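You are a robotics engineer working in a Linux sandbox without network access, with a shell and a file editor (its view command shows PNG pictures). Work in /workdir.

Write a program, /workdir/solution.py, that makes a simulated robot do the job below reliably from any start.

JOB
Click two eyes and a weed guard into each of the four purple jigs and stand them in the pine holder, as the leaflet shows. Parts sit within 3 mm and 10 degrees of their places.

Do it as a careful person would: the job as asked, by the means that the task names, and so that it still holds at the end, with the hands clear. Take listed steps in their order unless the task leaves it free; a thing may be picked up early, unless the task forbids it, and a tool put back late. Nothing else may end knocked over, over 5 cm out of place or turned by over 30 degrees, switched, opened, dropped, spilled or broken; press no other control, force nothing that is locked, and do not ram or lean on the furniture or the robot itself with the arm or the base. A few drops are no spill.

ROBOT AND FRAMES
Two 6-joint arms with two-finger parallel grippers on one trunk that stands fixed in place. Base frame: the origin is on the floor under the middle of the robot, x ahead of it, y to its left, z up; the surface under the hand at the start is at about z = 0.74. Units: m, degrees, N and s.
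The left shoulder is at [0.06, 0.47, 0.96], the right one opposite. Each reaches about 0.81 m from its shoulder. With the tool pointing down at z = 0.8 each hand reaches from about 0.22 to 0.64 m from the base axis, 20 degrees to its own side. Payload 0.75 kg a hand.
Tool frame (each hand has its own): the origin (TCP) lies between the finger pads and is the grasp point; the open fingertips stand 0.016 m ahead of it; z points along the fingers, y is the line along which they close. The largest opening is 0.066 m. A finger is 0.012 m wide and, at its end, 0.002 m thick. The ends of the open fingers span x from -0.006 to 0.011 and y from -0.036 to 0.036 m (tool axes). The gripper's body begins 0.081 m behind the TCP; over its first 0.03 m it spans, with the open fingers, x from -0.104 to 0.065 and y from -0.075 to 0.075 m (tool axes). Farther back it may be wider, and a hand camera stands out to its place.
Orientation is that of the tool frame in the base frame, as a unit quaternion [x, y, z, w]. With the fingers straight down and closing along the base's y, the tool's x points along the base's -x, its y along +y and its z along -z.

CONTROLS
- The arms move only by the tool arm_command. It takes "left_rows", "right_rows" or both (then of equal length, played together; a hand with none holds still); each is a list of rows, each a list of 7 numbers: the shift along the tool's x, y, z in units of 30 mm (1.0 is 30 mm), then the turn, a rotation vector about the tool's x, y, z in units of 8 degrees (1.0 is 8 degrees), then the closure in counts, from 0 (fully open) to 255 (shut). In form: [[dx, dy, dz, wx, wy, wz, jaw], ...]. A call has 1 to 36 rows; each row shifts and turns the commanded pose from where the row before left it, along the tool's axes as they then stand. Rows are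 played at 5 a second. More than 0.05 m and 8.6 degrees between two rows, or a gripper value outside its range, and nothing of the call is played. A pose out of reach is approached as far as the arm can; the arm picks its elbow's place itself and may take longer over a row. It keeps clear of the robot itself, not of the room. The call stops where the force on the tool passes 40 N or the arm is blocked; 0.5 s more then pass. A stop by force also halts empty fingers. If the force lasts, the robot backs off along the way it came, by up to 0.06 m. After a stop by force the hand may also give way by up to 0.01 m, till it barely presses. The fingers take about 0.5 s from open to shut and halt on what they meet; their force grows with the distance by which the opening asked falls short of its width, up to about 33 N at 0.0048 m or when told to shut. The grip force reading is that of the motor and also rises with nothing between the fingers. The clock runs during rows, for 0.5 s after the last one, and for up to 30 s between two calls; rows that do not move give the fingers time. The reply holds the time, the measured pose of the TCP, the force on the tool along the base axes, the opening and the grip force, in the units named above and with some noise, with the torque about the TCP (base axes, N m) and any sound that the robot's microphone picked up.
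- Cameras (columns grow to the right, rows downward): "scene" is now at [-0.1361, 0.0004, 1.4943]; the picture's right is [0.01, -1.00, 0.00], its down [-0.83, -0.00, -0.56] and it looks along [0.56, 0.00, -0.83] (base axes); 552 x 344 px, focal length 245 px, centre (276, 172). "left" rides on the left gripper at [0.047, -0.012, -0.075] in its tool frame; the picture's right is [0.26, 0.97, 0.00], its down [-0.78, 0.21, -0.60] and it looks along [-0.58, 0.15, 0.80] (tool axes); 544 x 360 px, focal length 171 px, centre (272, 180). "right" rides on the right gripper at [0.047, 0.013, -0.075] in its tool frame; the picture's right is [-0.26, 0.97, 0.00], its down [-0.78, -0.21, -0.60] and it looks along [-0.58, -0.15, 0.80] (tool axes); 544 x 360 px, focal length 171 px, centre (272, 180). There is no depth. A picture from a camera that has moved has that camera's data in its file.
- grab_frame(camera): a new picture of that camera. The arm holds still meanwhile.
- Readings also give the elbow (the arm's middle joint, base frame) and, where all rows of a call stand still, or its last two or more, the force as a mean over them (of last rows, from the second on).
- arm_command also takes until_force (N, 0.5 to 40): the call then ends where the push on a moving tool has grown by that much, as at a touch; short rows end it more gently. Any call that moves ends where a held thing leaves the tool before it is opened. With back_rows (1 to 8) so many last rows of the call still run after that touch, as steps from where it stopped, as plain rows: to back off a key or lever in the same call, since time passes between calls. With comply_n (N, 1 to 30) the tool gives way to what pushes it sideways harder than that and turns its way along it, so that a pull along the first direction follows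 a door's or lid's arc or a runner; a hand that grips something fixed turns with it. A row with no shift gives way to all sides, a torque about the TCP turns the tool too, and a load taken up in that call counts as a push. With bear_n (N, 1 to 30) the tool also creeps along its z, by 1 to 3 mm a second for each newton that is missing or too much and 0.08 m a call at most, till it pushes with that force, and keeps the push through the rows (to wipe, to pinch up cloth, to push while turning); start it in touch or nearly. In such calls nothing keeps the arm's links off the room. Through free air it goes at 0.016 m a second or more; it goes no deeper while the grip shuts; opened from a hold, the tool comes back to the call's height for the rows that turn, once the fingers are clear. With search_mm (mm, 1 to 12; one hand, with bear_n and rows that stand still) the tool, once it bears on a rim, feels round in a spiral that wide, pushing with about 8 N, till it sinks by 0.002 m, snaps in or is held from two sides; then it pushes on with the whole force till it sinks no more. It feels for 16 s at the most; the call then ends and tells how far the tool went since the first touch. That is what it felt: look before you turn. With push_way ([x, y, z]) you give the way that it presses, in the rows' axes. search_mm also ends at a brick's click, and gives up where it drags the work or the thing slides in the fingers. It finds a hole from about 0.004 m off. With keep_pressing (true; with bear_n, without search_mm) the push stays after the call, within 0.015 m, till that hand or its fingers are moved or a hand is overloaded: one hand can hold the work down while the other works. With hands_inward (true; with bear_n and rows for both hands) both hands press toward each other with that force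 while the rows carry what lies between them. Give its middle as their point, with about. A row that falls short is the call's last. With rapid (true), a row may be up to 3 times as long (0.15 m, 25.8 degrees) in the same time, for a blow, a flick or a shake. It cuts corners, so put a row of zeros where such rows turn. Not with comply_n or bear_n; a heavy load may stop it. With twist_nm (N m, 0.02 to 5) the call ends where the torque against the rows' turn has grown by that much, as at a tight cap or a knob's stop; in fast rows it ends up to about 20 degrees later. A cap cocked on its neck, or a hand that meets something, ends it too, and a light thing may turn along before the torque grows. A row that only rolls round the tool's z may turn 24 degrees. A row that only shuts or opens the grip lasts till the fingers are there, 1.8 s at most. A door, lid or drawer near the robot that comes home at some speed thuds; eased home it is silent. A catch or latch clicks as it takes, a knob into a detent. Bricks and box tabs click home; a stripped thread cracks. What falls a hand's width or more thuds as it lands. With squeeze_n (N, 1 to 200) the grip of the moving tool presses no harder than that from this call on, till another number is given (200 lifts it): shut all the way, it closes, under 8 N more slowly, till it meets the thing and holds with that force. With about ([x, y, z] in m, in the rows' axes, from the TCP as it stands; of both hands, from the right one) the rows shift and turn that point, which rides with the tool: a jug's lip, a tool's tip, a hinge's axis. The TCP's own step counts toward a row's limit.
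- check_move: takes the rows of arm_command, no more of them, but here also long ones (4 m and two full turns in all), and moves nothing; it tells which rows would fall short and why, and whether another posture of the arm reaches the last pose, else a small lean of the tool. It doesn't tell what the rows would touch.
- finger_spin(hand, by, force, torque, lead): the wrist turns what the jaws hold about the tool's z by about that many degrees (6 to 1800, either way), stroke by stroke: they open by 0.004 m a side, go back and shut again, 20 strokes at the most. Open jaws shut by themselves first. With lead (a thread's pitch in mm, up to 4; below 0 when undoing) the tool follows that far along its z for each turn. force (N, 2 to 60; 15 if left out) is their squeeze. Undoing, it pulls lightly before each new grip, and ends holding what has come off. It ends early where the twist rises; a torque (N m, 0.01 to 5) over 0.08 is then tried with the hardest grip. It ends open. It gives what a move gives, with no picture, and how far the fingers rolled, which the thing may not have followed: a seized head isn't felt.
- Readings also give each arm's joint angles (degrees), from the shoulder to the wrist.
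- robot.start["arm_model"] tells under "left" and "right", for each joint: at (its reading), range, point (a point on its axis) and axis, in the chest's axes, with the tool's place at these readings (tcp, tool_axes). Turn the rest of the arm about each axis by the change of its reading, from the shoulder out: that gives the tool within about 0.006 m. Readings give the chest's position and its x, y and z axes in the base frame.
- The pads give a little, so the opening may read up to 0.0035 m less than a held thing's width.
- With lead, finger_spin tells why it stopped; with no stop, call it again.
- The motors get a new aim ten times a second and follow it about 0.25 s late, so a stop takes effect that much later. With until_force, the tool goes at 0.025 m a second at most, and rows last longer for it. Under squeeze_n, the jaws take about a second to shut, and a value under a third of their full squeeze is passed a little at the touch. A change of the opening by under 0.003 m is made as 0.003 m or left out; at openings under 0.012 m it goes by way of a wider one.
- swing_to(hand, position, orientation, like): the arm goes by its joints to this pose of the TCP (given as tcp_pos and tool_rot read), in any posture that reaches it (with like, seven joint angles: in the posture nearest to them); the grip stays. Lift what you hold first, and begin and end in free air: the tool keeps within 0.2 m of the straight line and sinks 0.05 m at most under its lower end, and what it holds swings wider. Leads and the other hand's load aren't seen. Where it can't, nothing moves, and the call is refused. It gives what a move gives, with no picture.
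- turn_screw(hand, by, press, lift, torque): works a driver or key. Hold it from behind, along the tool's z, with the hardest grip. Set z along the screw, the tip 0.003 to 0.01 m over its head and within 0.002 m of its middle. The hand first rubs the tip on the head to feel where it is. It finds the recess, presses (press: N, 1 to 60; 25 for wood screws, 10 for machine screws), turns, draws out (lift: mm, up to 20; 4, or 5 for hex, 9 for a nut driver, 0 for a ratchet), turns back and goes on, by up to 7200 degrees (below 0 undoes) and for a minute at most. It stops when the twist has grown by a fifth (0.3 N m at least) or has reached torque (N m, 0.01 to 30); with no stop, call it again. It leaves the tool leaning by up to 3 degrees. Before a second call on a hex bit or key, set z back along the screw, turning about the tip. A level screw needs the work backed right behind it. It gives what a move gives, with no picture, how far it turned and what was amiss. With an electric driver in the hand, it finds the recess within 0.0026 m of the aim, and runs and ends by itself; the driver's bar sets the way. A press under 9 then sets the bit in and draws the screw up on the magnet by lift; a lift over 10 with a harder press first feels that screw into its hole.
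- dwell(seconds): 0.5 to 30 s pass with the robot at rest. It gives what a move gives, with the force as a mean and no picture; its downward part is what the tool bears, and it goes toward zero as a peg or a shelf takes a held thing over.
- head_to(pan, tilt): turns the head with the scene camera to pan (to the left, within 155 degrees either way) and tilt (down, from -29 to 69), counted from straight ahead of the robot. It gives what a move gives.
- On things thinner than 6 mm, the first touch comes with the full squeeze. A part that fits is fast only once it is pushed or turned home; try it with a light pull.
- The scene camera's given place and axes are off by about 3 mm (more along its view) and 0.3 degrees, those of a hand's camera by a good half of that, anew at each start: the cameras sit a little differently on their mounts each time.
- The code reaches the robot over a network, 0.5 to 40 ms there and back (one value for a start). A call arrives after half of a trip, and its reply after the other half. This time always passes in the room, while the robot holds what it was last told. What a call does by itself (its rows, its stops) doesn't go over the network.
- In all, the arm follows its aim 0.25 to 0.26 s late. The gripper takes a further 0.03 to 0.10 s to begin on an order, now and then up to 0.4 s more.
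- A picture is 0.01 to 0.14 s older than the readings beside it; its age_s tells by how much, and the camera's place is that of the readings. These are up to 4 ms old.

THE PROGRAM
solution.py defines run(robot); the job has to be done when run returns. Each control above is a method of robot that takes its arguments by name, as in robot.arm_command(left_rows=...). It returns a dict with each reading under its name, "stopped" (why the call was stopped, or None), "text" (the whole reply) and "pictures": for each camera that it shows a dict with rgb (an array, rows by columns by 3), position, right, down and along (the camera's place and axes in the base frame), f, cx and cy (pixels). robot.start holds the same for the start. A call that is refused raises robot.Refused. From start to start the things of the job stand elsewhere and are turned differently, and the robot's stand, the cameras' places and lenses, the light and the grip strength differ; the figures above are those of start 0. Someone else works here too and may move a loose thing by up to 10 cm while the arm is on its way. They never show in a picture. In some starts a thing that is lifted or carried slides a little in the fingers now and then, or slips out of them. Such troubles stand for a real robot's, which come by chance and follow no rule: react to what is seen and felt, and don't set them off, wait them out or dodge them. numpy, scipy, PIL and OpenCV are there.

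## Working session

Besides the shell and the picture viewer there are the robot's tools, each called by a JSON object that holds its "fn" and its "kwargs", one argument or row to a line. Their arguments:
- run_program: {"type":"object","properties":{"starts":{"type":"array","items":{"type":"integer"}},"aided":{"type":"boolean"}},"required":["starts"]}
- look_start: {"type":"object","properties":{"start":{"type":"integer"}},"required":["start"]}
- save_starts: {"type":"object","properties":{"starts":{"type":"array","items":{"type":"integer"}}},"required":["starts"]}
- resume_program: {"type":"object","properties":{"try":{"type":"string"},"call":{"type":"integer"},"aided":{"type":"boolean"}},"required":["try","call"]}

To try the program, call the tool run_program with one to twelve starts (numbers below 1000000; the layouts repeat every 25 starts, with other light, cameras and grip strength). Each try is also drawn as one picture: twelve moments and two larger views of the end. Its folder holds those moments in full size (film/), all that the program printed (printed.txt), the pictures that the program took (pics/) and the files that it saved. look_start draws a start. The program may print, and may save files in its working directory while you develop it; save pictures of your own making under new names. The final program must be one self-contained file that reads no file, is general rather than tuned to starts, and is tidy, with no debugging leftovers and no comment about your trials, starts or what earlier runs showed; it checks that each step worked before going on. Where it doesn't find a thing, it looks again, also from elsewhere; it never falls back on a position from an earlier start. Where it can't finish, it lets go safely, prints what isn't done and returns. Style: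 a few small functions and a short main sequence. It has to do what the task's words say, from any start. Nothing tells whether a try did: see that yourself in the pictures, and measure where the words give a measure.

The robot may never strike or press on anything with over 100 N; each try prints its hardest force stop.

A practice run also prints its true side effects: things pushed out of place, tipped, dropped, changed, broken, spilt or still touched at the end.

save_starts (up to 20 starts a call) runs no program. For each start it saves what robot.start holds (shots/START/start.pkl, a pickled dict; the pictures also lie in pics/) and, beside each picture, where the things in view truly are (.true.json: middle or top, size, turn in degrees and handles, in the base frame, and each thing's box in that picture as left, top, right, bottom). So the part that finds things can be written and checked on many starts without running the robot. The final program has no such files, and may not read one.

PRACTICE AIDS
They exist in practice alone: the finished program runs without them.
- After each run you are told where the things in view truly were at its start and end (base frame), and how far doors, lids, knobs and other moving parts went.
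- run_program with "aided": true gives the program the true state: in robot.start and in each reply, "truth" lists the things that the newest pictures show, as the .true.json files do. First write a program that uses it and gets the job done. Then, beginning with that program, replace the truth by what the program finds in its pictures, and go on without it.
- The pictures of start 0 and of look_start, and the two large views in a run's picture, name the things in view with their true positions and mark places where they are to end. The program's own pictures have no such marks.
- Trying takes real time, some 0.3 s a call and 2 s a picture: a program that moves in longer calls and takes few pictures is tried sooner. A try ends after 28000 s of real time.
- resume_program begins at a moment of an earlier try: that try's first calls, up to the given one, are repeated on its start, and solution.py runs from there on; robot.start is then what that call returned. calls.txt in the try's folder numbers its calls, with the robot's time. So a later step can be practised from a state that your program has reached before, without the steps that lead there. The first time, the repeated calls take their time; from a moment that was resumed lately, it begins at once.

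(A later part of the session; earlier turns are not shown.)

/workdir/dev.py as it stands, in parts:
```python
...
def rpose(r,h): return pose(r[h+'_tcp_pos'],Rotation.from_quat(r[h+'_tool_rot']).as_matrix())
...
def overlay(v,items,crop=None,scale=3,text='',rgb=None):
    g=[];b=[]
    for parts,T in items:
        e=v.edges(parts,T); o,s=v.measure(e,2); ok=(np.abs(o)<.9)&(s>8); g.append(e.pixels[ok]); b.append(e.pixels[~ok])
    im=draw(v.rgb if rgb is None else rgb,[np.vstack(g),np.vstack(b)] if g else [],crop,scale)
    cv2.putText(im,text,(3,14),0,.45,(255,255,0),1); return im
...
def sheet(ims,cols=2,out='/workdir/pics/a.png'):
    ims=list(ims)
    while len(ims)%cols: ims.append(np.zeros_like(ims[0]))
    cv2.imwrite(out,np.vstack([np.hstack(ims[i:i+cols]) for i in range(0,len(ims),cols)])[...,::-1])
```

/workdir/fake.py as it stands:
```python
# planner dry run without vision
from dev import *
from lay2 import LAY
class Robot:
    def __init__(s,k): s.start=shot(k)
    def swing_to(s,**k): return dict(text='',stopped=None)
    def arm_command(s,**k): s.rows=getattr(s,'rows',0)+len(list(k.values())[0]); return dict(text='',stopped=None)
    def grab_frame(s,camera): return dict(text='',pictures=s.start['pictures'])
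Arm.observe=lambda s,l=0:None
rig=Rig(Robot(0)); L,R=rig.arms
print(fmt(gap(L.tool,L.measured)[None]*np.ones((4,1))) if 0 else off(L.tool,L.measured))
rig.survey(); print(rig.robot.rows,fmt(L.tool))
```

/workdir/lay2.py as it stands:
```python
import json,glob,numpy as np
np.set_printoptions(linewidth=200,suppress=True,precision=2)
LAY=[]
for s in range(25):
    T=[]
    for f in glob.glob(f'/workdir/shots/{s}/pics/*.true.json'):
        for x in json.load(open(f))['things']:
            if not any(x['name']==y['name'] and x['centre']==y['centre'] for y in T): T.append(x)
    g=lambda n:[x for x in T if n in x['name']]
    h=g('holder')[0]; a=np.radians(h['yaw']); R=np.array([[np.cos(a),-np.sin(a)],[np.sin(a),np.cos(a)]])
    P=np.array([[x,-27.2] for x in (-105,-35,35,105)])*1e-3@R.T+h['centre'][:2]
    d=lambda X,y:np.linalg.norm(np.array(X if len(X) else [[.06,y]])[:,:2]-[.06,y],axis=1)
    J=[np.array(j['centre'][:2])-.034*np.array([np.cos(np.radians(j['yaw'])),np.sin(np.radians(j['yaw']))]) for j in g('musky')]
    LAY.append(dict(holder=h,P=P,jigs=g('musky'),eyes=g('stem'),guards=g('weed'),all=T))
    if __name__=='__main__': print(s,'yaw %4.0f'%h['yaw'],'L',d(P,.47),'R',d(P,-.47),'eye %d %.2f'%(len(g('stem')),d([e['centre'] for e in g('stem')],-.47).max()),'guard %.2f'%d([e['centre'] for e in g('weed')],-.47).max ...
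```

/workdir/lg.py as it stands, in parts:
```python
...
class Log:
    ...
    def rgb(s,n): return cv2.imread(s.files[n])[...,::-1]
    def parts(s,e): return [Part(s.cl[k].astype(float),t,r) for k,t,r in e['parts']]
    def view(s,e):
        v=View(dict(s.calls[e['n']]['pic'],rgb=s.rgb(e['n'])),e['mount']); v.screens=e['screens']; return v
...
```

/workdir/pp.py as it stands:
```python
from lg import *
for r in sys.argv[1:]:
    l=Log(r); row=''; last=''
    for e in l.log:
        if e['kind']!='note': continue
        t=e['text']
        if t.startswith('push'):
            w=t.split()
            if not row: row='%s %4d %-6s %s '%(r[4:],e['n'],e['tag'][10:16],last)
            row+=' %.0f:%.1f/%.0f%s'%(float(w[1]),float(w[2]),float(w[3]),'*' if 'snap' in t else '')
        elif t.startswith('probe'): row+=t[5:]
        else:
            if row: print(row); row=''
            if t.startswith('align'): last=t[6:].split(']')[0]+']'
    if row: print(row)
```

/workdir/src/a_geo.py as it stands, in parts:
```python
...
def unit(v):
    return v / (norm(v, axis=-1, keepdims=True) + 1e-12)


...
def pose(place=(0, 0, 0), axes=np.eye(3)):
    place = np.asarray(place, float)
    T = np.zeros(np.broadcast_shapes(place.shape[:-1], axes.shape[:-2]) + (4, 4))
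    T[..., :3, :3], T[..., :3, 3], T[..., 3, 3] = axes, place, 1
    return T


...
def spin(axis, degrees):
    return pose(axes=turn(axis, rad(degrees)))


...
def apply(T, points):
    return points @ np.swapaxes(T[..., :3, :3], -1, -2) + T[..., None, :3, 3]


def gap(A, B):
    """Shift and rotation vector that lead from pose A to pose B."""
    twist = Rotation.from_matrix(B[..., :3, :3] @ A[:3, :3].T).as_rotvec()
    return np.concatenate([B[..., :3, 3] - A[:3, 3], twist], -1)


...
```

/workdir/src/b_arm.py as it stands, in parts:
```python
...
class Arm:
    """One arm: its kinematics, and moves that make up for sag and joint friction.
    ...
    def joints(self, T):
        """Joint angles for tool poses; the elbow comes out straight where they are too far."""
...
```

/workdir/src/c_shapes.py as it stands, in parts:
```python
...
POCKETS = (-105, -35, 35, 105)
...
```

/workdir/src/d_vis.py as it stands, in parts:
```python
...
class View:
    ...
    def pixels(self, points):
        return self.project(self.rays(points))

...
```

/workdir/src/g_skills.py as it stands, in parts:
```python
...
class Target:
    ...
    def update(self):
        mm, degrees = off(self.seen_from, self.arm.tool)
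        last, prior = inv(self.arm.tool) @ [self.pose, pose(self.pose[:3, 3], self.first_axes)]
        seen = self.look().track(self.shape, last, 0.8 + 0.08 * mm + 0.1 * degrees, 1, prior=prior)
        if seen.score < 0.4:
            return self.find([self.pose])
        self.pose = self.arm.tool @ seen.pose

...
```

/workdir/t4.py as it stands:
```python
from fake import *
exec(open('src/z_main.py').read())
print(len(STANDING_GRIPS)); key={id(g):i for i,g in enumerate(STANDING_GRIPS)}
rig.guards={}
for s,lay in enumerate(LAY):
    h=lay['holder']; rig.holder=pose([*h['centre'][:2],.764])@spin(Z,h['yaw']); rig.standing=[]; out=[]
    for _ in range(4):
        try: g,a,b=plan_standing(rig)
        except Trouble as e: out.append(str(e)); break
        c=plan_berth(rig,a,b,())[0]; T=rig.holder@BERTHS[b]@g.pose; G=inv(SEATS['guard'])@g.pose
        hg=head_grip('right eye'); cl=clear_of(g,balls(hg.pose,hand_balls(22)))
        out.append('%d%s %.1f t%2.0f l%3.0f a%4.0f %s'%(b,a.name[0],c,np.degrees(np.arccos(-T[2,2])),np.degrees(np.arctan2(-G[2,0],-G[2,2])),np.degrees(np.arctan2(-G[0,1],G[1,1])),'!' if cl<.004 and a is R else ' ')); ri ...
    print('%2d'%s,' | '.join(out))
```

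```bash
cd /workdir && python lay2.py | cut -c1-110; cat /tmp/s32.txt | tail -8; cat runs/027_start32/printed.txt | tail -12 | cut -c1-200; time python t4.py
```

```text
0 yaw  -11 L [0.57 0.62 0.67 0.73] R [0.55 0.58 0.62 0.66] eye 8 0.49 guard 0.55 jig 0.36 0.47 []
1 yaw -119 L [0.57 0.58 0.6  0.63] R [0.75 0.68 0.61 0.54] eye 8 0.45 guard 0.51 jig 0.35 0.48 []
2 yaw -179 L [0.56 0.5  0.45 0.4 ] R [0.8  0.76 0.73 0.7 ] eye 8 0.50 guard 0.55 jig 0.29 0.39 []
3 yaw   42 L [0.64 0.63 0.63 0.64] R [0.55 0.62 0.69 0.76] eye 7 0.46 guard 0.54 jig 0.36 0.49 []
4 yaw   51 L [0.58 0.57 0.57 0.57] R [0.59 0.66 0.73 0.8 ] eye 8 0.54 guard 0.59 jig 0.37 0.50 []
5 yaw -169 L [0.71 0.66 0.61 0.56] R [0.86 0.8  0.75 0.69] eye 0 0.00 guard 0.00 jig 0.47 0.59 []
6 yaw   77 L [0.77 0.73 0.71 0.68] R [0.69 0.74 0.8  0.86] eye 8 0.52 guard 0.59 jig 0.43 0.56 []
7 yaw -167 L [0.71 0.67 0.63 0.6 ] R [0.75 0.69 0.63 0.58] eye 8 0.51 guard 0.58 jig 0.40 0.54 []
8 yaw   78 L [0.67 0.64 0.61 0.59] R [0.67 0.73 0.8  0.86] eye 8 0.51 guard 0.57 jig 0.32 0.46 []
9 yaw   12 L [0.58 0.61 0.65 0.7 ] R [0.61 0.66 0.72 0.78] eye 8 0.55 guard 0.61 jig 0.42 0.56 []
10 yaw  126 L [0.76 0.69 0.62 0.56] R [0.69 0.69 0.7  0.72] eye 8 0.50 guard 0.57 jig 0.45 0.59 []
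11 yaw   81 L [0.74 0.7  0.67 0.64] R [0.67 0.72 0.78 0.84] eye 4 0.48 guard 0.58 jig 0.42 0.55 []
12 yaw   34 L [0.6  0.61 0.62 0.64] R [0.55 0.62 0.69 0.75] eye 8 0.45 guard 0.52 jig 0.37 0.50 []
13 yaw  150 L [0.74 0.67 0.6  0.53] R [0.73 0.71 0.69 0.68] eye 4 0.45 guard 0.56 jig 0.42 0.55 []
14 yaw  -83 L [0.54 0.59 0.64 0.7 ] R [0.78 0.73 0.68 0.64] eye 7 0.50 guard 0.57 jig 0.40 0.54 []
15 yaw  -99 L [0.61 0.64 0.68 0.72] R [0.79 0.74 0.68 0.62] eye 6 0.49 guard 0.57 jig 0.43 0.57 []
16 yaw  -58 L [0.41 0.48 0.55 0.62] R [0.66 0.62 0.59 0.56] eye 8 0.42 guard 0.48 jig 0.27 0.40 []
17 yaw  163 L [0.72 0.66 0.6  0.55] R [0.68 0.65 0.62 0.59] eye 8 0.45 guard 0.52 jig 0.37 0.50 []
18 yaw -159 L [0.67 0.63 0.6  0.58] R [0.79 0.72 0.66 0.6 ] eye 4 0.51 guard 0.59 jig 0.43 0.57 []
19 yaw   23 L [0.52 0.53 0.56 0.59] R [0.58 0.64 0.7  0.76] eye 8 0.50 guard 0.54 jig 0.28 0.42 []
20 yaw  171 L [0.64 0.57 0.51 0.45] R [0.82 0.78 0.75 0.73] eye 7 0.51 guard 0.57 jig 0.33 0.46 []
21 yaw  -23 L [0.54 0.61 0.67 0.74] R [0.65 0.67 0.69 0.72] eye 8 0.58 guard 0.64 jig 0.44 0.58 []
22 yaw  -18 L [0.57 0.63 0.69 0.75] R [0.62 0.65 0.68 0.71] eye 7 0.53 guard 0.60 jig 0.46 0.59 []
23 yaw   76 L [0.7  0.66 0.62 0.6 ] R [0.6  0.66 0.72 0.78] eye 4 0.48 guard 0.60 jig 0.43 0.57 []
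24 yaw -151 L [0.65 0.62 0.59 0.58] R [0.81 0.75 0.68 0.62] eye 3 0.45 guard 0.59 jig 0.38 0.51 []
295 stand:left al0 sc0.93 in0.81  EXC Trouble('the left arm cannot reach that far')
300 stand:left al0 sc0.91 in0.75  EXC Trouble('the left arm cannot reach that far')
305 stand:left al0 sc0.88 in0.77  EXC Trouble('the left arm cannot reach that far')
310 stand:left al0 sc0.92 in0.81  EXC Trouble('the left arm cannot reach that far')
315 stand:left al0 sc0.91 in0.80  EXC Trouble('the left arm cannot reach that far')
320 stand:left al0 sc0.93 in0.81  EXC Trouble('the left arm cannot reach that far')
325 stand:left al0 sc0.93 in0.81  EXC Trouble('the left arm cannot reach that far')
330 stand:left al0 sc0.92 in0.84  EXC Trouble('the left arm cannot reach that far')
EXC in stand:left 312 Trouble('the left arm cannot reach that far')
Trying again: the left arm cannot reach that far
EXC in stand:left 317 Trouble('the left arm cannot reach that far')
Trying again: the left arm cannot reach that far
EXC in stand:left 322 Trouble('the left arm cannot reach that far')
Trying again: the left arm cannot reach that far
EXC in stand:left 327 Trouble('the left arm cannot reach that far')
Trying again: the left arm cannot reach that far
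EXC in stand:left 332 Trouble('the left arm cannot reach that far')
Trying again: the left arm cannot reach that far
0 jigs stand in the holder
calls 333
(np.float64(1.3877787807814457e-14), np.float64(6.4542396777493055e-15))
41 [ 426.7  470.  1041.2] [  0. 170.   0.]
587
 0 3r 1.3 t35 l 80 a -20 ! | 2r 1.0 t26 l 75 a -10 ! | 0l 0.8 t25 l 25 a  -0   | 1r 0.9 t25 l 75 a  -0 !
 1 2r 0.9 t23 l 50 a  30   | 1l 0.9 t22 l 70 a -10   | 0l 0.8 t22 l 70 a -10   | 3r 0.7 t16 l 45 a  20  
 2 0l 0.8 t17 l 65 a  10   | 1l 0.7 t 9 l 55 a  10   | 3l 0.6 t 9 l 55 a -10   | 2l 0.6 t 5 l 55 a  -0  
 3 3l 1.3 t21 l-30 a 170   | 2l 1.3 t20 l-30 a-180   | 1r 1.0 t24 l 55 a -30   | 0r 0.8 t17 l 65 a -10  
 4 1l 1.1 t12 l-40 a-170   | 2l 1.1 t12 l-40 a-170   | 3l 1.1 t10 l-40 a-180   | 0r 0.9 t19 l 60 a -20  
 5 0l 1.8 t53 l100 a  20   | 1l 1.3 t35 l 80 a  20   | 2l 1.0 t26 l 75 a  10   | 3l 0.8 t17 l 65 a  10  
 6 1l 1.7 t38 l 15 a  30   | 2l 1.4 t34 l 20 a  30   | 3l 1.5 t34 l 20 a  30   | 0r 1.3 t30 l 25 a -30  
 7 0l 2.0 t49 l 95 a  20   | 1l 1.4 t35 l 80 a  20   | 2r 0.9 t27 l 30 a  30   | 3r 0.8 t21 l 30 a  10  
 8 0l 1.2 t32 l 20 a  20   | 1l 1.1 t26 l 25 a  10   | 2l 1.2 t16 l-35 a-170   | 3l 1.1 t12 l-40 a-170  
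 9 3l 1.3 t34 l 20 a -30   | 2l 1.0 t28 l 25 a -20   | 1l 1.0 t26 l 25 a -10   | 0r 1.0 t26 l 75 a -10 !
10 1r 1.6 t30 l-20 a 170   | 0r 1.5 t30 l-20 a 170   | 2l 0.9 t23 l 50 a  30   | 3l 0.7 t16 l 45 a  20  
11 1l 1.3 t34 l 20 a  30   | 2l 1.2 t32 l 20 a  20   | 3l 1.2 t30 l 20 a  10   | 0r 1.1 t27 l 30 a -30  
12 3l 1.3 t30 l 20 a -10   | 2l 1.2 t20 l-30 a-180   | 1r 1.0 t26 l 70 a -20 ! | 0r 0.8 t17 l 65 a -10  
13 0r 1.6 t38 l 15 a  30   | 1l 1.3 t36 l 75 a  30   | 2l 0.9 t22 l 65 a  20   | 3l 0.7 t13 l 60 a  10  
14 2l 1.2 t30 l 75 a -20   | 3r 1.1 t30 l 75 a  20   | 1l 0.9 t22 l 65 a -20   | 0l 0.7 t13 l 60 a -10  
15 2r 1.4 t36 l 75 a  30   | 1l 1.2 t30 l 75 a -20   | 3r 1.0 t26 l 70 a  20   | 0l 1.0 t26 l 75 a -10  
16 3r 0.8 t17 l 65 a  10   | 2l 0.7 t16 l 45 a -20   | 1l 0.6 t12 l 40 a -10   | 0l 0.6 t10 l 40 a  -0  
17 0r 1.2 t32 l 20 a  20   | 1r 1.1 t30 l 20 a  10   | 2l 1.0 t22 l 65 a  20   | 3l 0.8 t13 l 60 a  10  
18 0l 1.4 t35 l 80 a  20   | 1l 1.1 t31 l 80 a  10   | 2l 1.0 t25 l 75 a  -0   | 3r 0.8 t24 l 30 a  20  
19 1l 1.0 t12 l-40 a-170   | 2l 1.0 t26 l 25 a  10   | 3l 0.9 t30 l 20 a  10   | 0r 0.9 t22 l 70 a -10 !
20 0l 1.1 t30 l 75 a  20   | 1l 0.8 t17 l 55 a  20   | 2l 0.7 t 9 l 55 a  10   | 3l 0.6 t 5 l 55 a  -0  
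21 3r 2.2 t61 l110 a -10 ! | 2l 1.4 t23 l 50 a -30   | 1l 0.9 t25 l 35 a -30   | 0l 0.7 t16 l 35 a -10  
22 3r 2.0 t61 l110 a -10 ! | 2r 1.5 t41 l 90 a -10 ! | 1l 0.9 t25 l 35 a -30   | 0l 0.7 t21 l 30 a -10  
23 2l 1.1 t26 l 25 a  10   | 3l 1.1 t17 l-40 a-160   | 1r 1.1 t23 l 40 a -30   | 0r 0.8 t17 l 40 a -20  
24 0l 1.2 t31 l 80 a  10   | 1l 1.0 t26 l 75 a  10   | 2l 0.9 t25 l 75 a  -0   | 3l 0.9 t20 l 70 a  -0  
real	0m14.723s
user	0m14.508s
sys	0m0.051s
```

```bash
cd /workdir && cat > /tmp/b.py <<'E'
import sys; sys.path.insert(0,'/workdir')
from lg import *
A=Arm.__new__(Arm)
for r in sys.argv[1:]:
    l=Log(r); seen=set(); held=None; k=0
    for e in l.looks:
        if e['n']>2000: break
        if e['fn']=='inspect': held=e['T']
        if e['tag'].startswith('stand') and e['kind']=='search' and len(e['parts'])>12 and e['score']>.5:
            A.shoulder=np.array([.06,.47 if e['hand']=='left' else -.47,.96])
            G=e['tool']@e['T0'][0]; S=e['tool']@e['T']; d=gap(G,S)
            key=tuple((G[:3,3]*100).round())
            if key in seen: continue
            seen.add(key)
            w=unit((G[:3,3]-A.shoulder)*[1,1,0]); B=np.array([w,np.cross(Z,w),Z])
            q0,q1=[np.degrees(A.joints(T@inv(held))) for T in (G,S)]
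            print(r[4:],e['n'],e['hand'][0],'d %.2f'%norm((G[:3,3]-A.shoulder)[:2]),B@d[:3]*1e3,np.degrees(B@d[3:]),q0[[1,2,4]],q1[[1,2,4]])
E
python /tmp/b.py 027_start{25,28,29,32,35,38,46,47} 026_start{2,21,4}
```

```text
start25 333 r d 0.66 [-0.9 11.3  5.7] [ 1.8 -2.   1.3] [57.5 54.  33.5] [55.2 58.  29.4]
start25 750 r d 0.62 [-1.5 15.1  6. ] [ 1.7 -2.8  0.8] [54.7 55.  45.3] [51.7 60.5 40.2]
start25 1161 r d 0.59 [-0.2 14.8  5.9] [ 1.8 -3.3  0.4] [50.4 62.9 47.1] [47.6 68.  41.9]
start25 1507 l d 0.58 [-4.8 -7.4  9.2] [-2.9 -0.7  4.1] [42.2 84.1 44.4] [39.5 88.8 41.8]
start28 242 l d 0.65 [-0.7 -5.2  5. ] [-2.7 -2.   1.4] [50.2 62.6 46.4] [48.3 66.1 42.8]
start28 278 l d 0.65 [ -0.6 -11.2   5.5] [-2.7 -2.5  1.2] [50.4 62.  46.7] [48.1 66.2 42.3]
start28 597 l d 0.63 [  1.5 -12.6   6.1] [-2.7 -2.5  1.5] [48.4 65.3 47.2] [46.5 68.6 43.2]
start28 904 l d 0.64 [  0.3 -11.6   5.6] [-2.7 -2.5  1.3] [48.8 64.5 47.5] [46.7 68.4 43.2]
start28 1153 r d 0.55 [-11.7   0.9   1.8] [-0.8  1.2 -3.7] [42.2 76.7 47.5] [41.6 77.5 49.4]
start29 377 l d 0.59 [ 8.7 -8.4  6.8] [-1.1 -3.3  1.9] [43.8 72.6 53. ] [42.6 74.3 49. ]
start29 678 l d 0.58 [ 1.5 -9.4  5.8] [-0.7 -3.4  2.2] [45.3 68.9 60.3] [42.4 74.1 54.4]
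start29 1013 l d 0.58 [  5.3 -14.2   6. ] [-1.1 -3.4  0.2] [42.3 75.2 52.9] [40.6 78.2 48.1]
start29 1329 l d 0.57 [  6.2 -12.5   6.3] [-1.1 -3.4  0.2] [41.8 76.9 51.3] [40.3 79.4 47. ]
start32 276 l d 0.71 [ 3.2 18.6 -2.8] [5.4 3.4 0.9] [67.6 39.4 31.9] [75.  25.  41.9]
start35 325 r d 0.70 [-5.1 -7.6 -1.4] [-2.6  1.1  3.4] [56.8 51.7 42.4] [56.4 52.5 43.1]
start35 618 r d 0.69 [-2.5 -2.8 -3. ] [-2.6  1.2  3.8] [50.9 66.5 27.1] [51.2 66.  28.4]
start35 1101 l d 0.62 [ 0.3 -0.6 -0. ] [2.1 0.8 2.8] [49.7 63.6 46.2] [51.1 60.9 48.9]
start35 1479 l d 0.56 [-0.4 -5.1 -0.9] [1.7 0.7 2.6] [39.8 81.5 43.7] [40.9 79.7 45.8]
start38 256 r d 0.73 [-0.8  2.3 12.9] [ 0.1 -4.6  1. ] [59.9 50.5 29.7] [56.2 58.1 21.2]
start38 586 l d 0.67 [ 1.1  0.7 -3.5] [ 4.   0.3 -1.3] [56.5 54.8 36. ] [57.4 53.7 36.3]
start38 878 l d 0.60 [ 0.3  2.3 -1.1] [ 4.5  1.2 -1.8] [49.2 64.8 46.5] [50.3 62.8 48.6]
start38 1229 l d 0.53 [-1.2  3.5  1.7] [ 2.3  1.3 -1.9] [41.3 78.  50.6] [41.8 76.7 52.8]
start46 283 l d 0.74 [-0.7 -2.2 -9. ] [2.2 3.7 0.1] [66.5 41.1 30.5] [69.8 33.5 36.4]
start46 575 l d 0.67 [-2.4  2.7 -6.4] [ 2.1  2.9 -1.2] [54.6 57.  38.4] [56.8 52.6 43.3]
start46 858 l d 0.61 [-5.7  2.9 -5. ] [ 1.6  2.7 -3.6] [48.8 65.  51.4] [50.7 61.3 56.1]
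start46 1135 l d 0.54 [-7.5 -2.8 -4.3] [ 1.6  2.7 -2.2] [40.8 81.6 50.3] [41.6 80.  53.3]
start47 335 r d 0.72 [-9.4 27.9  3.1] [ 0.3 -2.   0.6] [66.  48.8 12.9] [63.3 55.  13.2]
start47 339 r d 0.71 [-2.5  3.  -2.3] [0.3 0.9 0.4] [63.4 54.7 13.2] [63.2 55.1 12.8]
start2 264 l d 0.56 [ 1.3 -6.4  0.2] [ 1.9 -1.3  2.6] [46.7 67.5 53.9] [46.1 68.7 51.5]
start2 526 l d 0.50 [ 0.4 -4.   0.9] [ 1.7 -1.4  2.3] [44.1 72.2 62.5] [43.6 73.2 61.1]
start4 294 l d 0.58 [11.1 -8.7  7. ] [-1.1 -3.4  0.2] [43.4 74.8 49.9] [42.8 75.6 46.6]
```

```bash
cd /workdir && grep -v "^EXC" runs/027_start31/printed.txt | cut -c1-140 | head -14;  grep "^EXC" runs/027_start31/printed.txt | cut -c1-140 | head -8; python pp.py 027_start35 | cut -c1-260 | head -24
```

```text
Trying again: the right eye does not click in
Trying again: the hand does not get to its mark
Trying again: the hand does not get to its mark
Trying again: the hand does not get to its mark
Trying again: the hand does not get to its mark
Trying again: the hand does not get to its mark
Trying again: the hand does not get to its mark
Trying again: the hand does not get to its mark
Trying again: the hand does not get to its mark
EXC in fit:right,right eye 940 Trouble('the right eye does not click in')
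EXC in take_over:right 4447 Trouble('the hand does not get to its mark')
EXC in take_over:right 6223 Trouble('the hand does not get to its mark')
EXC in take_over:right 8122 Trouble('the hand does not get to its mark')
EXC in take_over:right 11817 Trouble('the hand does not get to its mark')
EXC in take_over:right 13847 Trouble('the hand does not get to its mark')
EXC in take_over:right 13881 Trouble('the hand does not get to its mark')
EXC in take_over:right 15175 Trouble('the hand does not get to its mark')
start35   69 left e [ 0.7  0.1 -0.5]  6:3.0/15 8:2.8/15 12:-1.5/15 0.89 [ 1.1 -0.4 -1.7] 14:-2.0/16 18:-1.9/18 20:-2.0/19 24:-3.0/19*
start35  168 right  [ 0.1 -0.6 -0.1]  6:3.1/13 9:0.9/11 12:-1.7/12 0.85 [ 0.7 -0.3 -1.1] 15:-2.7/12 18:-3.0/15 21:-3.6/15*
start35  206 guard  [-0.3 -0.4 -0.4]  6:6.1/6 9:5.9/6 12:6.1/7
start35  216 guard  [0.  0.5 0.4]  6:6.0/8 9:5.8/9 12:5.8/9
start35  230 guard  [ 0.1 -0.3 -1. ]  5:5.8/9 8:5.7/8 11:5.5/9
start35  244 guard  [-0.5  0.  -0.6]  5:6.5/11 8:6.5/9 11:6.2/10
start35  251 guard  [-0.3  0.2  0.6]  7:6.2/8 10:5.8/9 13:6.0/9
start35  260 guard  [-0.3 -0.  -0.5]  6:5.4/8 9:5.2/13 12:5.2/8
start35  273 guard  [ 0.4 -0.2  0. ]  6:6.0/7 9:5.8/10 12:5.8/8
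start35  280 guard  [-0.1 -0.1  1. ]  7:4.3/6 10:0.7/9 13:0.3/10 0.66 [0.5 0.5 0.7] 16:0.4/7 19:0.6/8 22:0.7/9 26:0.4/11 30:0.2/12 34:-0.6/14*
start35  394 left e [ 0.3  0.1 -0.2]  6:2.5/14 9:1.0/13 12:-1.8/15 0.81 [ 0.5 -0.5 -1.3] 15:-1.7/15 18:-1.8/17 21:-1.9/17 25:-2.7/19*
start35  479 right  [-0.   0.2 -0.9]  5:2.7/12 8:0.8/14 11:-1.3/15 0.87 [0.2 0.5 1.1] 14:-1.4/15 17:-1.4/16 20:-1.5/15 24:-1.7/18 28:-1.9/20 32:-2.0/20 36:-2.7/22*
start35  533 guard  [ 0.2  0.5 -0.5]  6:3.6/7 9:3.6/9 12:3.4/10
start35  548 guard  [-0.6 -0.   0.6]  7:4.0/8 10:3.7/11 13:3.9/10
start35  569 guard  [-0.1  0.7 -0.4]  6:3.3/5 9:0.3/9 12:0.6/15 0.69 [ 1.5 -0.1 -0.5] 15:0.4/8 18:0.5/9 21:0.4/12 25:0.3/14 29:0.3/15 33:-0.5/15*
start35  725 left e [2.7 0.6 1.1]  7:4.5/16 10:4.8/13 13:4.5/20
start35  746 left e [-0.5 -0.8  0.2]  6:3.0/17 9:2.0/13 12:1.6/18 0.82 [-0.2  0.1  1.9]
start35  759 left e [-0.4  0.4 -0.1]  6:5.4/18 9:4.0/16 12:1.1/17 0.85 [ 0.2 -0.1  0.7] 15:1.1/19 18:0.7/21 21:0.7/20 25:0.5/22 29:-0.3/24*
start35  878 right  [-0.1 -0.1 -0.7]  5:2.8/14 8:0.1/11 11:-1.2/15 0.90 [0.6 0.4 0.6] 14:-1.4/16 17:-1.5/16 20:-1.5/18 24:-1.8/19 28:-1.9/22 32:-2.2/22 36:-2.2/24 40:-2.6/26 44:-2.4/27 48:-2.7/27 52:-3.0/31 56:-3.2/31 60:-3.5/35
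start35  902 right  [-0.2 -0.1  0.9]  7:3.1/13 10:3.3/16 13:3.1/17
start35  919 right  [-0.3  0.2 -0.5]  6:3.2/11 9:0.1/13 12:-1.5/14 0.89 [0.6 0.5 0.6] 15:-1.6/16 18:-1.7/17 21:-1.9/18 25:-1.9/20 29:-2.0/20 33:-2.5/22 37:-2.8/23 41:-3.0/25 45:-2.8/27 49:-2.8/30 53:-3.0/31 57:-3.0/33 61:-3.3/34
start35  943 right  [ 0.2 -0.6  0.5]  6:4.1/13 10:1.0/12 12:-0.9/12 0.89 [0.6 0.3 1.7] 16:-2.6/14 18:-2.7/15 22:-2.9/15 26:-3.2/19 30:-2.9/20 34:-3.1/22 38:-3.6/22 42:-3.7/25 46:-3.7/27 50:-3.9/29 54:-3.7/30 58:-4.2/32 62:-4.5/33 66:-4.7/35
start35  967 right  [0.1 0.5 0.5]  6:4.5/13 9:1.6/14 12:1.7/16 0.85 [-4.2  1.5  5.4]
start35  980 right  [ 0.1 -0.2  0.5]  7:3.4/14 10:2.5/16 13:2.2/16 0.92 [ 2.7 -1.2  2.4]
```

```bash
cd /workdir && cat > /tmp/c.py <<'E'
import sys; sys.path.insert(0,'/workdir')
from lg import *
# relative rotation (jig vs part) and lateral slip during each push, from the readings
for r in sys.argv[1:]:
    l=Log(r); rows=[]; cur=None
    for e in l.log:
        if e['n']>2200: break
        if e['kind']=='note' and e['text'].startswith('push'):
            w=e['text'].split(); rd=l.calls[e['n']]['r']
            if 'left_tcp_pos' not in rd: continue
            L,R=rpose(rd,'left'),rpose(rd,'right')
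            if cur is None: cur=dict(n=e['n'],tag=e['tag'][10:15],L=L,R=R,d0=float(w[1])+3,f0=np.array(rd['right_ft_force']),fl0=np.array(rd['left_ft_force'])); rows.append(cur)
            d=gap(inv(cur['R'])@cur['L'],inv(R)@L)
            cur.update(over=float(w[1])-cur['d0'],left=float(w[2]),f=float(w[3]),snap='snap' in e['text'],rot=np.degrees(d[3:]),df=R[:3,:3].T@(np.array(rd['right_ft_force'])-cur['f0']),dfl=R[:3,:3].T@(np.array(rd['left_ft_force'])-cur['fl0']),mvL=gap(cur['L'],L),mvR=gap(cur['R'],R))
        elif e['kind']=='note' and e['text'].startswith('align'): cur=None
    for c in rows:
        if c['over']>5: print(r[9:],c['n'],c['tag'],'*' if c['snap'] else 'NO','ov%2.0f'%c['over'],'rot',c['rot'],'fR',c['df'].round().astype(int),'fL',c['dfl'].round().astype(int),'mv %.0f'%(norm(c['mvL'][:3])*1e3))
E
python /tmp/c.py 027_start{35,25,38}
```

```text
35 69 left  * ov16 rot [ 1.6  0.5 -0.1] fR [-1  0 -7] fL [-1  0  6] mv 9
35 168 right * ov12 rot [1.  0.9 0. ] fR [ 0  0 -4] fL [2 1 3] mv 4
35 280 guard * ov24 rot [-1.2  1.  -0.7] fR [-1  1 -9] fL [1 1 7] mv 9
35 394 left  * ov16 rot [ 0.9  1.2 -0.1] fR [ 1 -1 -8] fL [-2  2  5] mv 7
35 479 right * ov28 rot [ 2.6  1.9 -0. ] fR [ -1  -2 -13] fL [-1  0  8] mv 13
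35 569 guard * ov24 rot [-1.   0.5 -0.1] fR [-6  0 -9] fL [0 3 7] mv 8
35 759 left  * ov20 rot [ 2.4 -0.2  0.2] fR [-1  0 -8] fL [2 1 8] mv 11
35 878 right NO ov52 rot [ 5.8  3.1 -0.1] fR [  1   0 -24] fL [ 0  2 21] mv 35
35 919 right NO ov52 rot [ 5.6  3.  -0.2] fR [  1  -2 -26] fL [-1  2 20] mv 34
35 943 right NO ov56 rot [ 6.   3.2 -0.2] fR [  0  -1 -26] fL [ 1  2 20] mv 36
35 1003 right * ov36 rot [ 3.6  1.9 -0.2] fR [ -1  -2 -18] fL [ 0  3 14] mv 22
35 1192 left  * ov20 rot [1.7 1.5 0.1] fR [ -1   0 -11] fL [-1  2  8] mv 11
35 1358 right * ov40 rot [ 5.1  1.4 -0.2] fR [ -1  -1 -22] fL [ 0  2 17] mv 24
35 1416 guard * ov 6 rot [-0.1 -0.1 -0. ] fR [-8  1 -1] fL [-1 -2  1] mv 2
25 80 left  * ov20 rot [1.5 2.2 0.2] fR [  2  -1 -11] fL [-1  1 10] mv 13
25 184 right * ov20 rot [1.7 1.5 0.1] fR [  1   1 -10] fL [-1  0  9] mv 14
25 240 guard * ov12 rot [-0.5  0.9 -0.3] fR [-2 -1 -6] fL [-1  4  4] mv 7
25 433 left  * ov16 rot [ 1.2  1.7 -0. ] fR [ 0  0 -9] fL [0 1 8] mv 11
25 606 right * ov24 rot [ 2.   2.2 -0.2] fR [ -1  -1 -12] fL [ 0  1 10] mv 16
25 673 guard * ov16 rot [-0.6  1.1  0. ] fR [-1  1 -7] fL [1 2 5] mv 5
25 894 left  * ov20 rot [2.6 0.2 0.4] fR [  2  -1 -14] fL [-2  0 13] mv 15
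25 1005 right * ov20 rot [ 1.3  1.9 -0.1] fR [  0   0 -12] fL [-2  0 10] mv 14
25 1069 guard * ov16 rot [-0.5  1.5 -0. ] fR [-4 -1 -7] fL [2 4 8] mv 7
25 1256 left  * ov16 rot [2.1 0.4 0. ] fR [  2   0 -10] fL [0 2 6] mv 12
25 1374 right * ov12 rot [ 0.8  1.1 -0. ] fR [ 0  0 -7] fL [-1  0  5] mv 9
25 1427 guard * ov20 rot [-1.   1.2 -0.2] fR [-5  0 -6] fL [1 3 6] mv 9
38 63 left  * ov28 rot [3.6 0.5 0.1] fR [ -1  -1 -15] fL [-1  2 14] mv 20
38 165 right * ov24 rot [ 1.9  1.9 -0.2] fR [  0   0 -11] fL [-2  0  8] mv 14
38 209 guard * ov32 rot [-1.4  1.3 -0.8] fR [ -3  -2 -15] fL [ 5  6 12] mv 14
38 324 left  * ov16 rot [1.4 0.9 0.1] fR [  4  -2 -10] fL [-1 -1  6] mv 10
38 413 right * ov28 rot [1.3 2.9 0. ] fR [  0   1 -13] fL [ 0  0 10] mv 16
38 508 guard * ov12 rot [-0.3  0.5 -0. ] fR [-3  2 -3] fL [0 1 2] mv 4
38 647 left  * ov24 rot [2.6 0.4 0.4] fR [  0   0 -12] fL [-1  4  9] mv 17
38 749 right * ov32 rot [ 3.4  0.9 -0.2] fR [  1   1 -15] fL [ 0 -1 15] mv 22
38 813 guard * ov28 rot [-1.3  1.5 -0.2] fR [ -4  -1 -11] fL [ 0 -1  9] mv 11
38 963 left  * ov28 rot [2.  3.  0.1] fR [  2  -1 -17] fL [-1  0 14] mv 19
38 1078 right * ov16 rot [0.7 1.2 0.1] fR [ 1  0 -5] fL [ 0 -1  6] mv 8
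38 1128 guard * ov24 rot [-1.2  1.1 -0.6] fR [ 10   0 -14] fL [2 2 8] mv 11
```

```bash
cd /workdir && grep -h stand /tmp/s{46,25,28,29,35,38}.txt | cut -c1-150; python - <<'E'
from lg import *
l=Log('027_start46')
seg=[e['n'] for e in l.log if e['kind']=='note' and e['text']=='begin' and e['tag'].startswith('stand')]
print(seg)
for e in l.log:
    if e['kind']=='note' and e['tag'].startswith('stand') and e['text'].startswith(('align','down','stands')): print(e['n'],e['text'])
E
```

```text
280 stand:left al1 sc0.76 in0.91  EXC Trouble('the left arm cannot reach that far')
289 stand:left al3 sc0.53 in0.90  EXC Trouble('the left arm cannot reach that far')
302 stand:left al5 sc0.43 in0.84  down [ 0.1 -0.9 -0.6] stands 0.92 0.76 4.79
573 stand:left al2 sc0.78 in0.79  down [ 0.1 -0.2 -0.4] stands 0.82 0.98 1.06
856 stand:left al3 sc0.85 in0.74  down [-0.5  0.3  1.1] stands 0.85 1.29 1.87
1133 stand:left al6 sc0.87 in0.81  down [-0.1 -1.   1.3] stands 0.87 1.08 1.35
331 stand:right al8 sc0.81 in0.72  down [-1.  -0.1  0.5] stands 0.87 1.19 1.18
747 stand:right al13 sc0.50 in0.71  down [ 0.9 -1.  -0.4] stands 0.85 2.88 1.11 width 4.60 EXC Trouble('the jig did not stand right')
797 stand:right al3 sc0.54 in0.69  down [-0.2 -0.7  0.6] stands 0.84 2.27 1.74
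1158 stand:right al7 sc0.78 in0.69  down [ 1.1 -1.   0.8] stands 0.78 1.97 2.74
1505 stand:left al14 sc0.79 in0.69  down [-2.2 -1.3  0.2] stands 0.81 3.02 1.10 width 4.60 EXC Trouble('the jig did not stand right')
1559 stand:left al4 sc0.80 in0.71  down [-0.3 -1.2 -0.6] stands 0.85 1.86 0.73
240 stand:left al8 sc0.70 in0.70  down [-2.9 -1.  -0. ] stands 0.72 3.34 0.47 width 4.60 EXC Trouble('the jig did not stand right')
276 stand:left al10 sc0.63 in0.73  down [-3.8 -0.3 -0.8] stands 0.75 2.93 1.04 width 4.60 EXC Trouble('the jig did not stand right')
316 stand:left al4 sc0.75 in0.70  down [-0.3 -0.1 -0.6] stands 0.75 1.20 0.62
593 stand:left al7 sc0.67 in0.59  down [-0.5  0.9  0.4] stands 0.67 1.70 0.71
901 stand:left al7 sc0.66 in0.61  down [-0.2 -0.4  0.4] stands 0.66 0.91 2.25
1151 stand:right al4 sc0.84 in0.76  down [-0.9  0.   0.9] stands 0.84 2.01 1.77
374 stand:left al6 sc0.87 in0.55  down [-1.   0.1 -2.1] stands 0.87 0.66 2.08
675 stand:left al7 sc0.85 in0.61  down [-1.7  0.4 -2.3] stands 0.85 0.59 0.72
1010 stand:left al3 sc0.82 in0.64  down [-2.7 -0.4 -3.4] stands 0.88 1.43 1.62
1326 stand:left al4 sc0.75 in0.65  down [-1.4 -0.6 -2.2] stands 0.79 1.39 1.20
322 stand:right al4 sc0.71 in0.66  down [-0.9  1.  -0.2] stands 0.71 1.62 1.00
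616 stand:right al7 sc0.74 in0.18  down [-0.9  2.6  0.2] stands 0.79 1.54 2.57
1099 stand:left al4 sc0.76 in0.75  down [ 0.5 -0.8 -1.1] stands 0.76 2.05 0.62
1476 stand:left al4 sc0.73 in0.70  down [ 0.1  0.5 -0. ] stands 0.73 1.61 1.41
254 stand:right al4 sc0.76 in0.77  down [-1.9  0.8 -0.5] stands 0.81 2.23 0.36
583 stand:left al2 sc0.60 in0.76  down [-0.9 -0.4 -0.3] stands 0.86 1.58 0.57
875 stand:left al7 sc0.65 in0.72  down [-0.   1.2 -0.3] stands 0.79 1.75 2.42
1226 stand:left al7 sc0.59 in0.67  down [-0.5 -0.3 -0.3] stands 0.79 2.69 2.30 width 4.60 EXC Trouble('the jig did not stand right')
1260 stand:left al7 sc0.59 in0.66  down [ 0.4 -0.1 -0.7] stands 0.82 1.97 1.02
[280, 289, 302, 573, 856, 1133]
285 align [-2.3  2.8  1. ] [-0.6  0.1 -1. ]
293 align [ 0.4 -0.6  0.3] [ 2.2  1.2 -0.7]
296 align [ 1.6  0.9 -2.3] [-0.7 -1.7  0. ]
299 align [0.  0.2 4. ] [-3.  -0.5  0.2]
307 align [-0.8 -0.3 -4.8] [ 3.6  1.9 -0.9]
310 align [-1.2 -1.1 -2.4] [ 0.6 -1.6 -0.6]
313 align [ 1.   0.4 -0.8] [1.4 0.6 0.1]
316 align [-0.3  1.3 -3. ] [-0.7 -0.8 -0.2]
319 align [ 0.3  0.4 -0.7] [ 1.6  0.5 -0.1]
321 down [ 0.1 -0.9 -0.6]
325 stands 0.92 0.76 4.79
577 align [1.6 1.1 0.9] [-0.2 -0.2  0.3]
580 align [0.3 0.1 0.4] [-0.6 -0.9  0.1]
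582 down [ 0.1 -0.2 -0.4]
586 stands 0.82 0.98 1.06
860 align [ 0.6  0.9 -1.4] [-0.2  0.2  0. ]
863 align [ 0.3 -1.   2.1] [-0.4  0.1  0. ]
866 align [ 0.1  0.2 -1.1] [-0.5  0.   0. ]
868 down [-0.5  0.3  1.1]
872 stands 0.85 1.29 1.87
1137 align [ 1.1  3.1 -0.9] [ 0.1 -0.3 -0.1]
1139 align [-0.1  1.3 -1.8] [ 0.5  0.9 -0.2]
1142 align [ 1.6 -0.1  0.4] [-0.2 -0.2 -0. ]
1145 align [-0.4  1.4 -0.7] [ 0.1 -0.3 -0.2]
1148 align [ 0.2 -0.8 -0.1] [-0.  -0.2 -0.1]
1151 align [ 0.5 -0.  -0.9] [-0.1 -0.3 -0.3]
1153 down [-0.1 -1.   1.3]
1157 stands 0.87 1.08 1.35
```

```bash
cd /workdir && cat > /tmp/d.py <<'E'
import sys; sys.path.insert(0,'/workdir')
from lg import *
first=True
for r in sys.argv[1:]:
    l=Log(r)
    for e in l.looks:
        if e['fn']=='misplacement' and e['n']<2000:
            tr=l.calls[e['n']]['r'].get('truth') or []
            tr=tr['things'] if isinstance(tr,dict) else tr
            H=[t for t in tr if 'holder' in t['name']]; J=[t for t in tr if 'musky' in t['name']]
            if first: print(J[0]); first=False
            if not H: continue
            Hp=pose(H[0]['centre'])@spin(Z,H[0]['yaw']); B=e['tool']@e['T0']
            j=min(J,key=lambda t:norm(np.array(t['centre'])-apply(B,np.array([[.035,0,.008]]))[0]))
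            c=(inv(Hp)@np.r_[j['centre'],1])[:3]*1e3; k=np.argmin(np.abs(c[0]-np.array(POCKETS)))
            d=gap(pose(),inv(e['T0'])@e['T']); cam=(inv(e['T0'])@e['mount'])[:3,3]
            print(r[9:],e['n'],'true',np.array([c[1]-6.3,POCKETS[k]-c[0],c[2]-23]),'yaw %.1f'%((j['yaw']-H[0]['yaw']-90+180)%360-180),'tilt',j.get('tilt'),'est',d[:3]*1e3,np.degrees(d[3:]),'cam',(cam*1e3).round().astype(int))
E
python /tmp/d.py 027_start{25,28,29,35,38,46}
```

```text
{'name': 'musky jig', 'centre': [0.408, 0.306, 0.764], 'size': [0.104, 0.019, 0.038], 'yaw': -68.0, 'tilt': 90, 'foot_top_z': [0.755, 0.774]}
25 360 true [-1.2  0.   0. ] yaw 0.0 tilt 0 est [-0.  -1.7 -2.1] [-0.8 -0.7  0.4] cam [-65  90 125]
25 775 true [ 0.6 -0.3  0. ] yaw -1.0 tilt 0 est [ 3.9 -1.9 -1.7] [ 0.5  0.5 -0.9] cam [-73  39 142]
25 814 true [-0.4 -0.5  0. ] yaw -1.0 tilt 0 est [ 2.2 -1.8 -1.3] [ 0.7  1.  -1.3] cam [-73  40 146]
25 1187 true [ 0.2 -0.1  0. ] yaw 0.0 tilt 0 est [ 1.9 -1.3 -2.1] [ 0.1 -2.7  0.4] cam [-73  19 151]
25 1530 true [-2.  -1.3  0. ] yaw 1.0 tilt 0 est [-2.9 -1.6 -1.1] [ 0.3 -0.8  0.7] cam [ 77 -24 176]
25 1579 true [-0.  -0.9  0. ] yaw 0.0 tilt 0 est [-1.  -1.4 -1.6] [ 0.1 -0.7 -0.2] cam [ 67 -27 182]
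28 258 true [-2.2 -1.   0. ] yaw 0.0 tilt 0 est [-5.1 -1.6 -3.6] [-0.2 -0.3  0.3] cam [124  18 152]
28 299 true [-1.5 -0.3  0. ] yaw 0.0 tilt 0 est [-4.1 -0.4 -2.8] [-0.5 -0.8  0.3] cam [124  19 151]
28 334 true [2.  0.6 0. ] yaw 0.0 tilt 0 est [-2.4 -0.8 -4.9] [-0.5  0.2  0.3] cam [123  20 155]
28 622 true [1.  1.5 0. ] yaw 1.0 tilt 0 est [-2.8  0.4 -3.5] [-0.4  0.   0.6] cam [120  13 157]
28 930 true [ 1.2 -0.   0. ] yaw 1.0 tilt 0 est [-2.3 -0.5 -3.4] [-2.1 -0.3  0.7] cam [123  12 159]
28 1168 true [-1.1 -0.6  0. ] yaw -1.0 tilt 0 est [-1.9 -0.1 -0.4] [-1.2 -1.1 -0.8] cam [  5  60 171]
29 399 true [-0.2  0.3  0. ] yaw 1.0 tilt 0 est [ 0.6 -0.2  0.9] [ 0.5 -1.8  0.9] cam [ 96  -1 178]
29 704 true [ 0.4 -0.2  0. ] yaw 0.0 tilt 0 est [ 0.4  0.1 -0.5] [ 0.4 -0.6  0.1] cam [ 97  -3 183]
29 1028 true [ 1.6 -0.3  0. ] yaw 1.0 tilt 0 est [ 1.6 -0.6  0.1] [-0.  -1.4  0.8] cam [ 99   1 178]
29 1345 true [ 0.6 -0.6  0. ] yaw 1.0 tilt 0 est [-0.1 -1.4 -0.7] [-0.6 -0.5  0.9] cam [101   4 173]
35 342 true [0.7 1.9 0. ] yaw 0.0 tilt 0 est [-2.8  1.3 -3.6] [ 0.3 -0.9  0.2] cam [136 -12 142]
35 644 true [ 0.7 -0.1  0. ] yaw -2.0 tilt 0 est [ 0.3  1.3 -0.9] [ 0.7 -1.3 -2.1] cam [139  -6 142]
35 1118 true [ 0.8 -1.1  0. ] yaw 0.0 tilt 0 est [ 0.6  1.  -6.3] [-0.4  0.3  0.3] cam [ 10 -80 167]
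35 1497 true [0.3 0.1 0. ] yaw 0.0 tilt 0 est [ 0.4  0.8 -4.3] [ 0.1  1.4 -0.2] cam [  7 -59 176]
38 272 true [-0.9 -0.3  0. ] yaw 0.0 tilt 0 est [-2.7  0.7 -3. ] [-0.1  0.  -0.3] cam [ 87 -67 165]
38 597 true [-1.6 -1.1  0. ] yaw 0.0 tilt 0 est [-1.3  0.  -1. ] [-0.2 -0.5  0.1] cam [-48 -95 133]
38 903 true [-0.2  0.4  0. ] yaw 1.0 tilt 0 est [ 0.1  1.5 -3.1] [ 0.6 -2.3  0.7] cam [-35 -66 157]
38 1240 true [-1.2 -1.8  0. ] yaw 0.0 tilt 0 est [-0.1  0.6 -7.2] [ 1.3 -1.9 -0. ] cam [-36 -39 162]
38 1285 true [-0.   0.1  0. ] yaw 0.0 tilt 0 est [ 1.1  1.8 -6.3] [ 0.9 -0.3 -0.4] cam [-38 -34 167]
46 325 true [-0.1  3.3  3. ] yaw 3.0 tilt 5 est [ 0.2 -1.1 -1.6] [-1.3 -3.7  2.7] cam [ 45 135 124]
46 586 true [ 0.  -0.3  0. ] yaw -1.0 tilt 0 est [-0.  -1.1 -1.4] [-0.7 -0.7 -0.3] cam [ 17  78 165]
46 872 true [-0.   1.4  0. ] yaw -1.0 tilt 0 est [-0.9  0.9 -0.6] [-0.3 -1.8 -0.5] cam [ 18  30 182]
46 1157 true [ 0.2 -0.1  0. ] yaw 0.0 tilt 0 est [-0.4 -0.9  0.7] [ 0.  -1.3 -0.1] cam [ 33   1 189]
```

```bash
cd /workdir && python - <<'E'
from lg import *
ims=[]
for r,n in (('027_start25',775),('027_start25',1187),('027_start46',325),('027_start38',1240)):
    l=Log(r); es=[e for e in l.looks if e['n']==n]
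    v=l.view(es[-1]); 
    c=v.pixels(es[-1]['T'][:3,3]); x0=int(np.clip(c[0]-130,0,544-260)); y0=int(np.clip(c[1]-100,0,360-180))
    ims.append(overlay(v,[(l.parts(e),e['T']) for e in es],(x0,y0,x0+260,y0+180),3,'%s %d '%(r[4:],n)+' '.join('%.2f'%e['score'] for e in es),l.rgb(n)))
sheet(ims)
E
```

```text
(no output)
```

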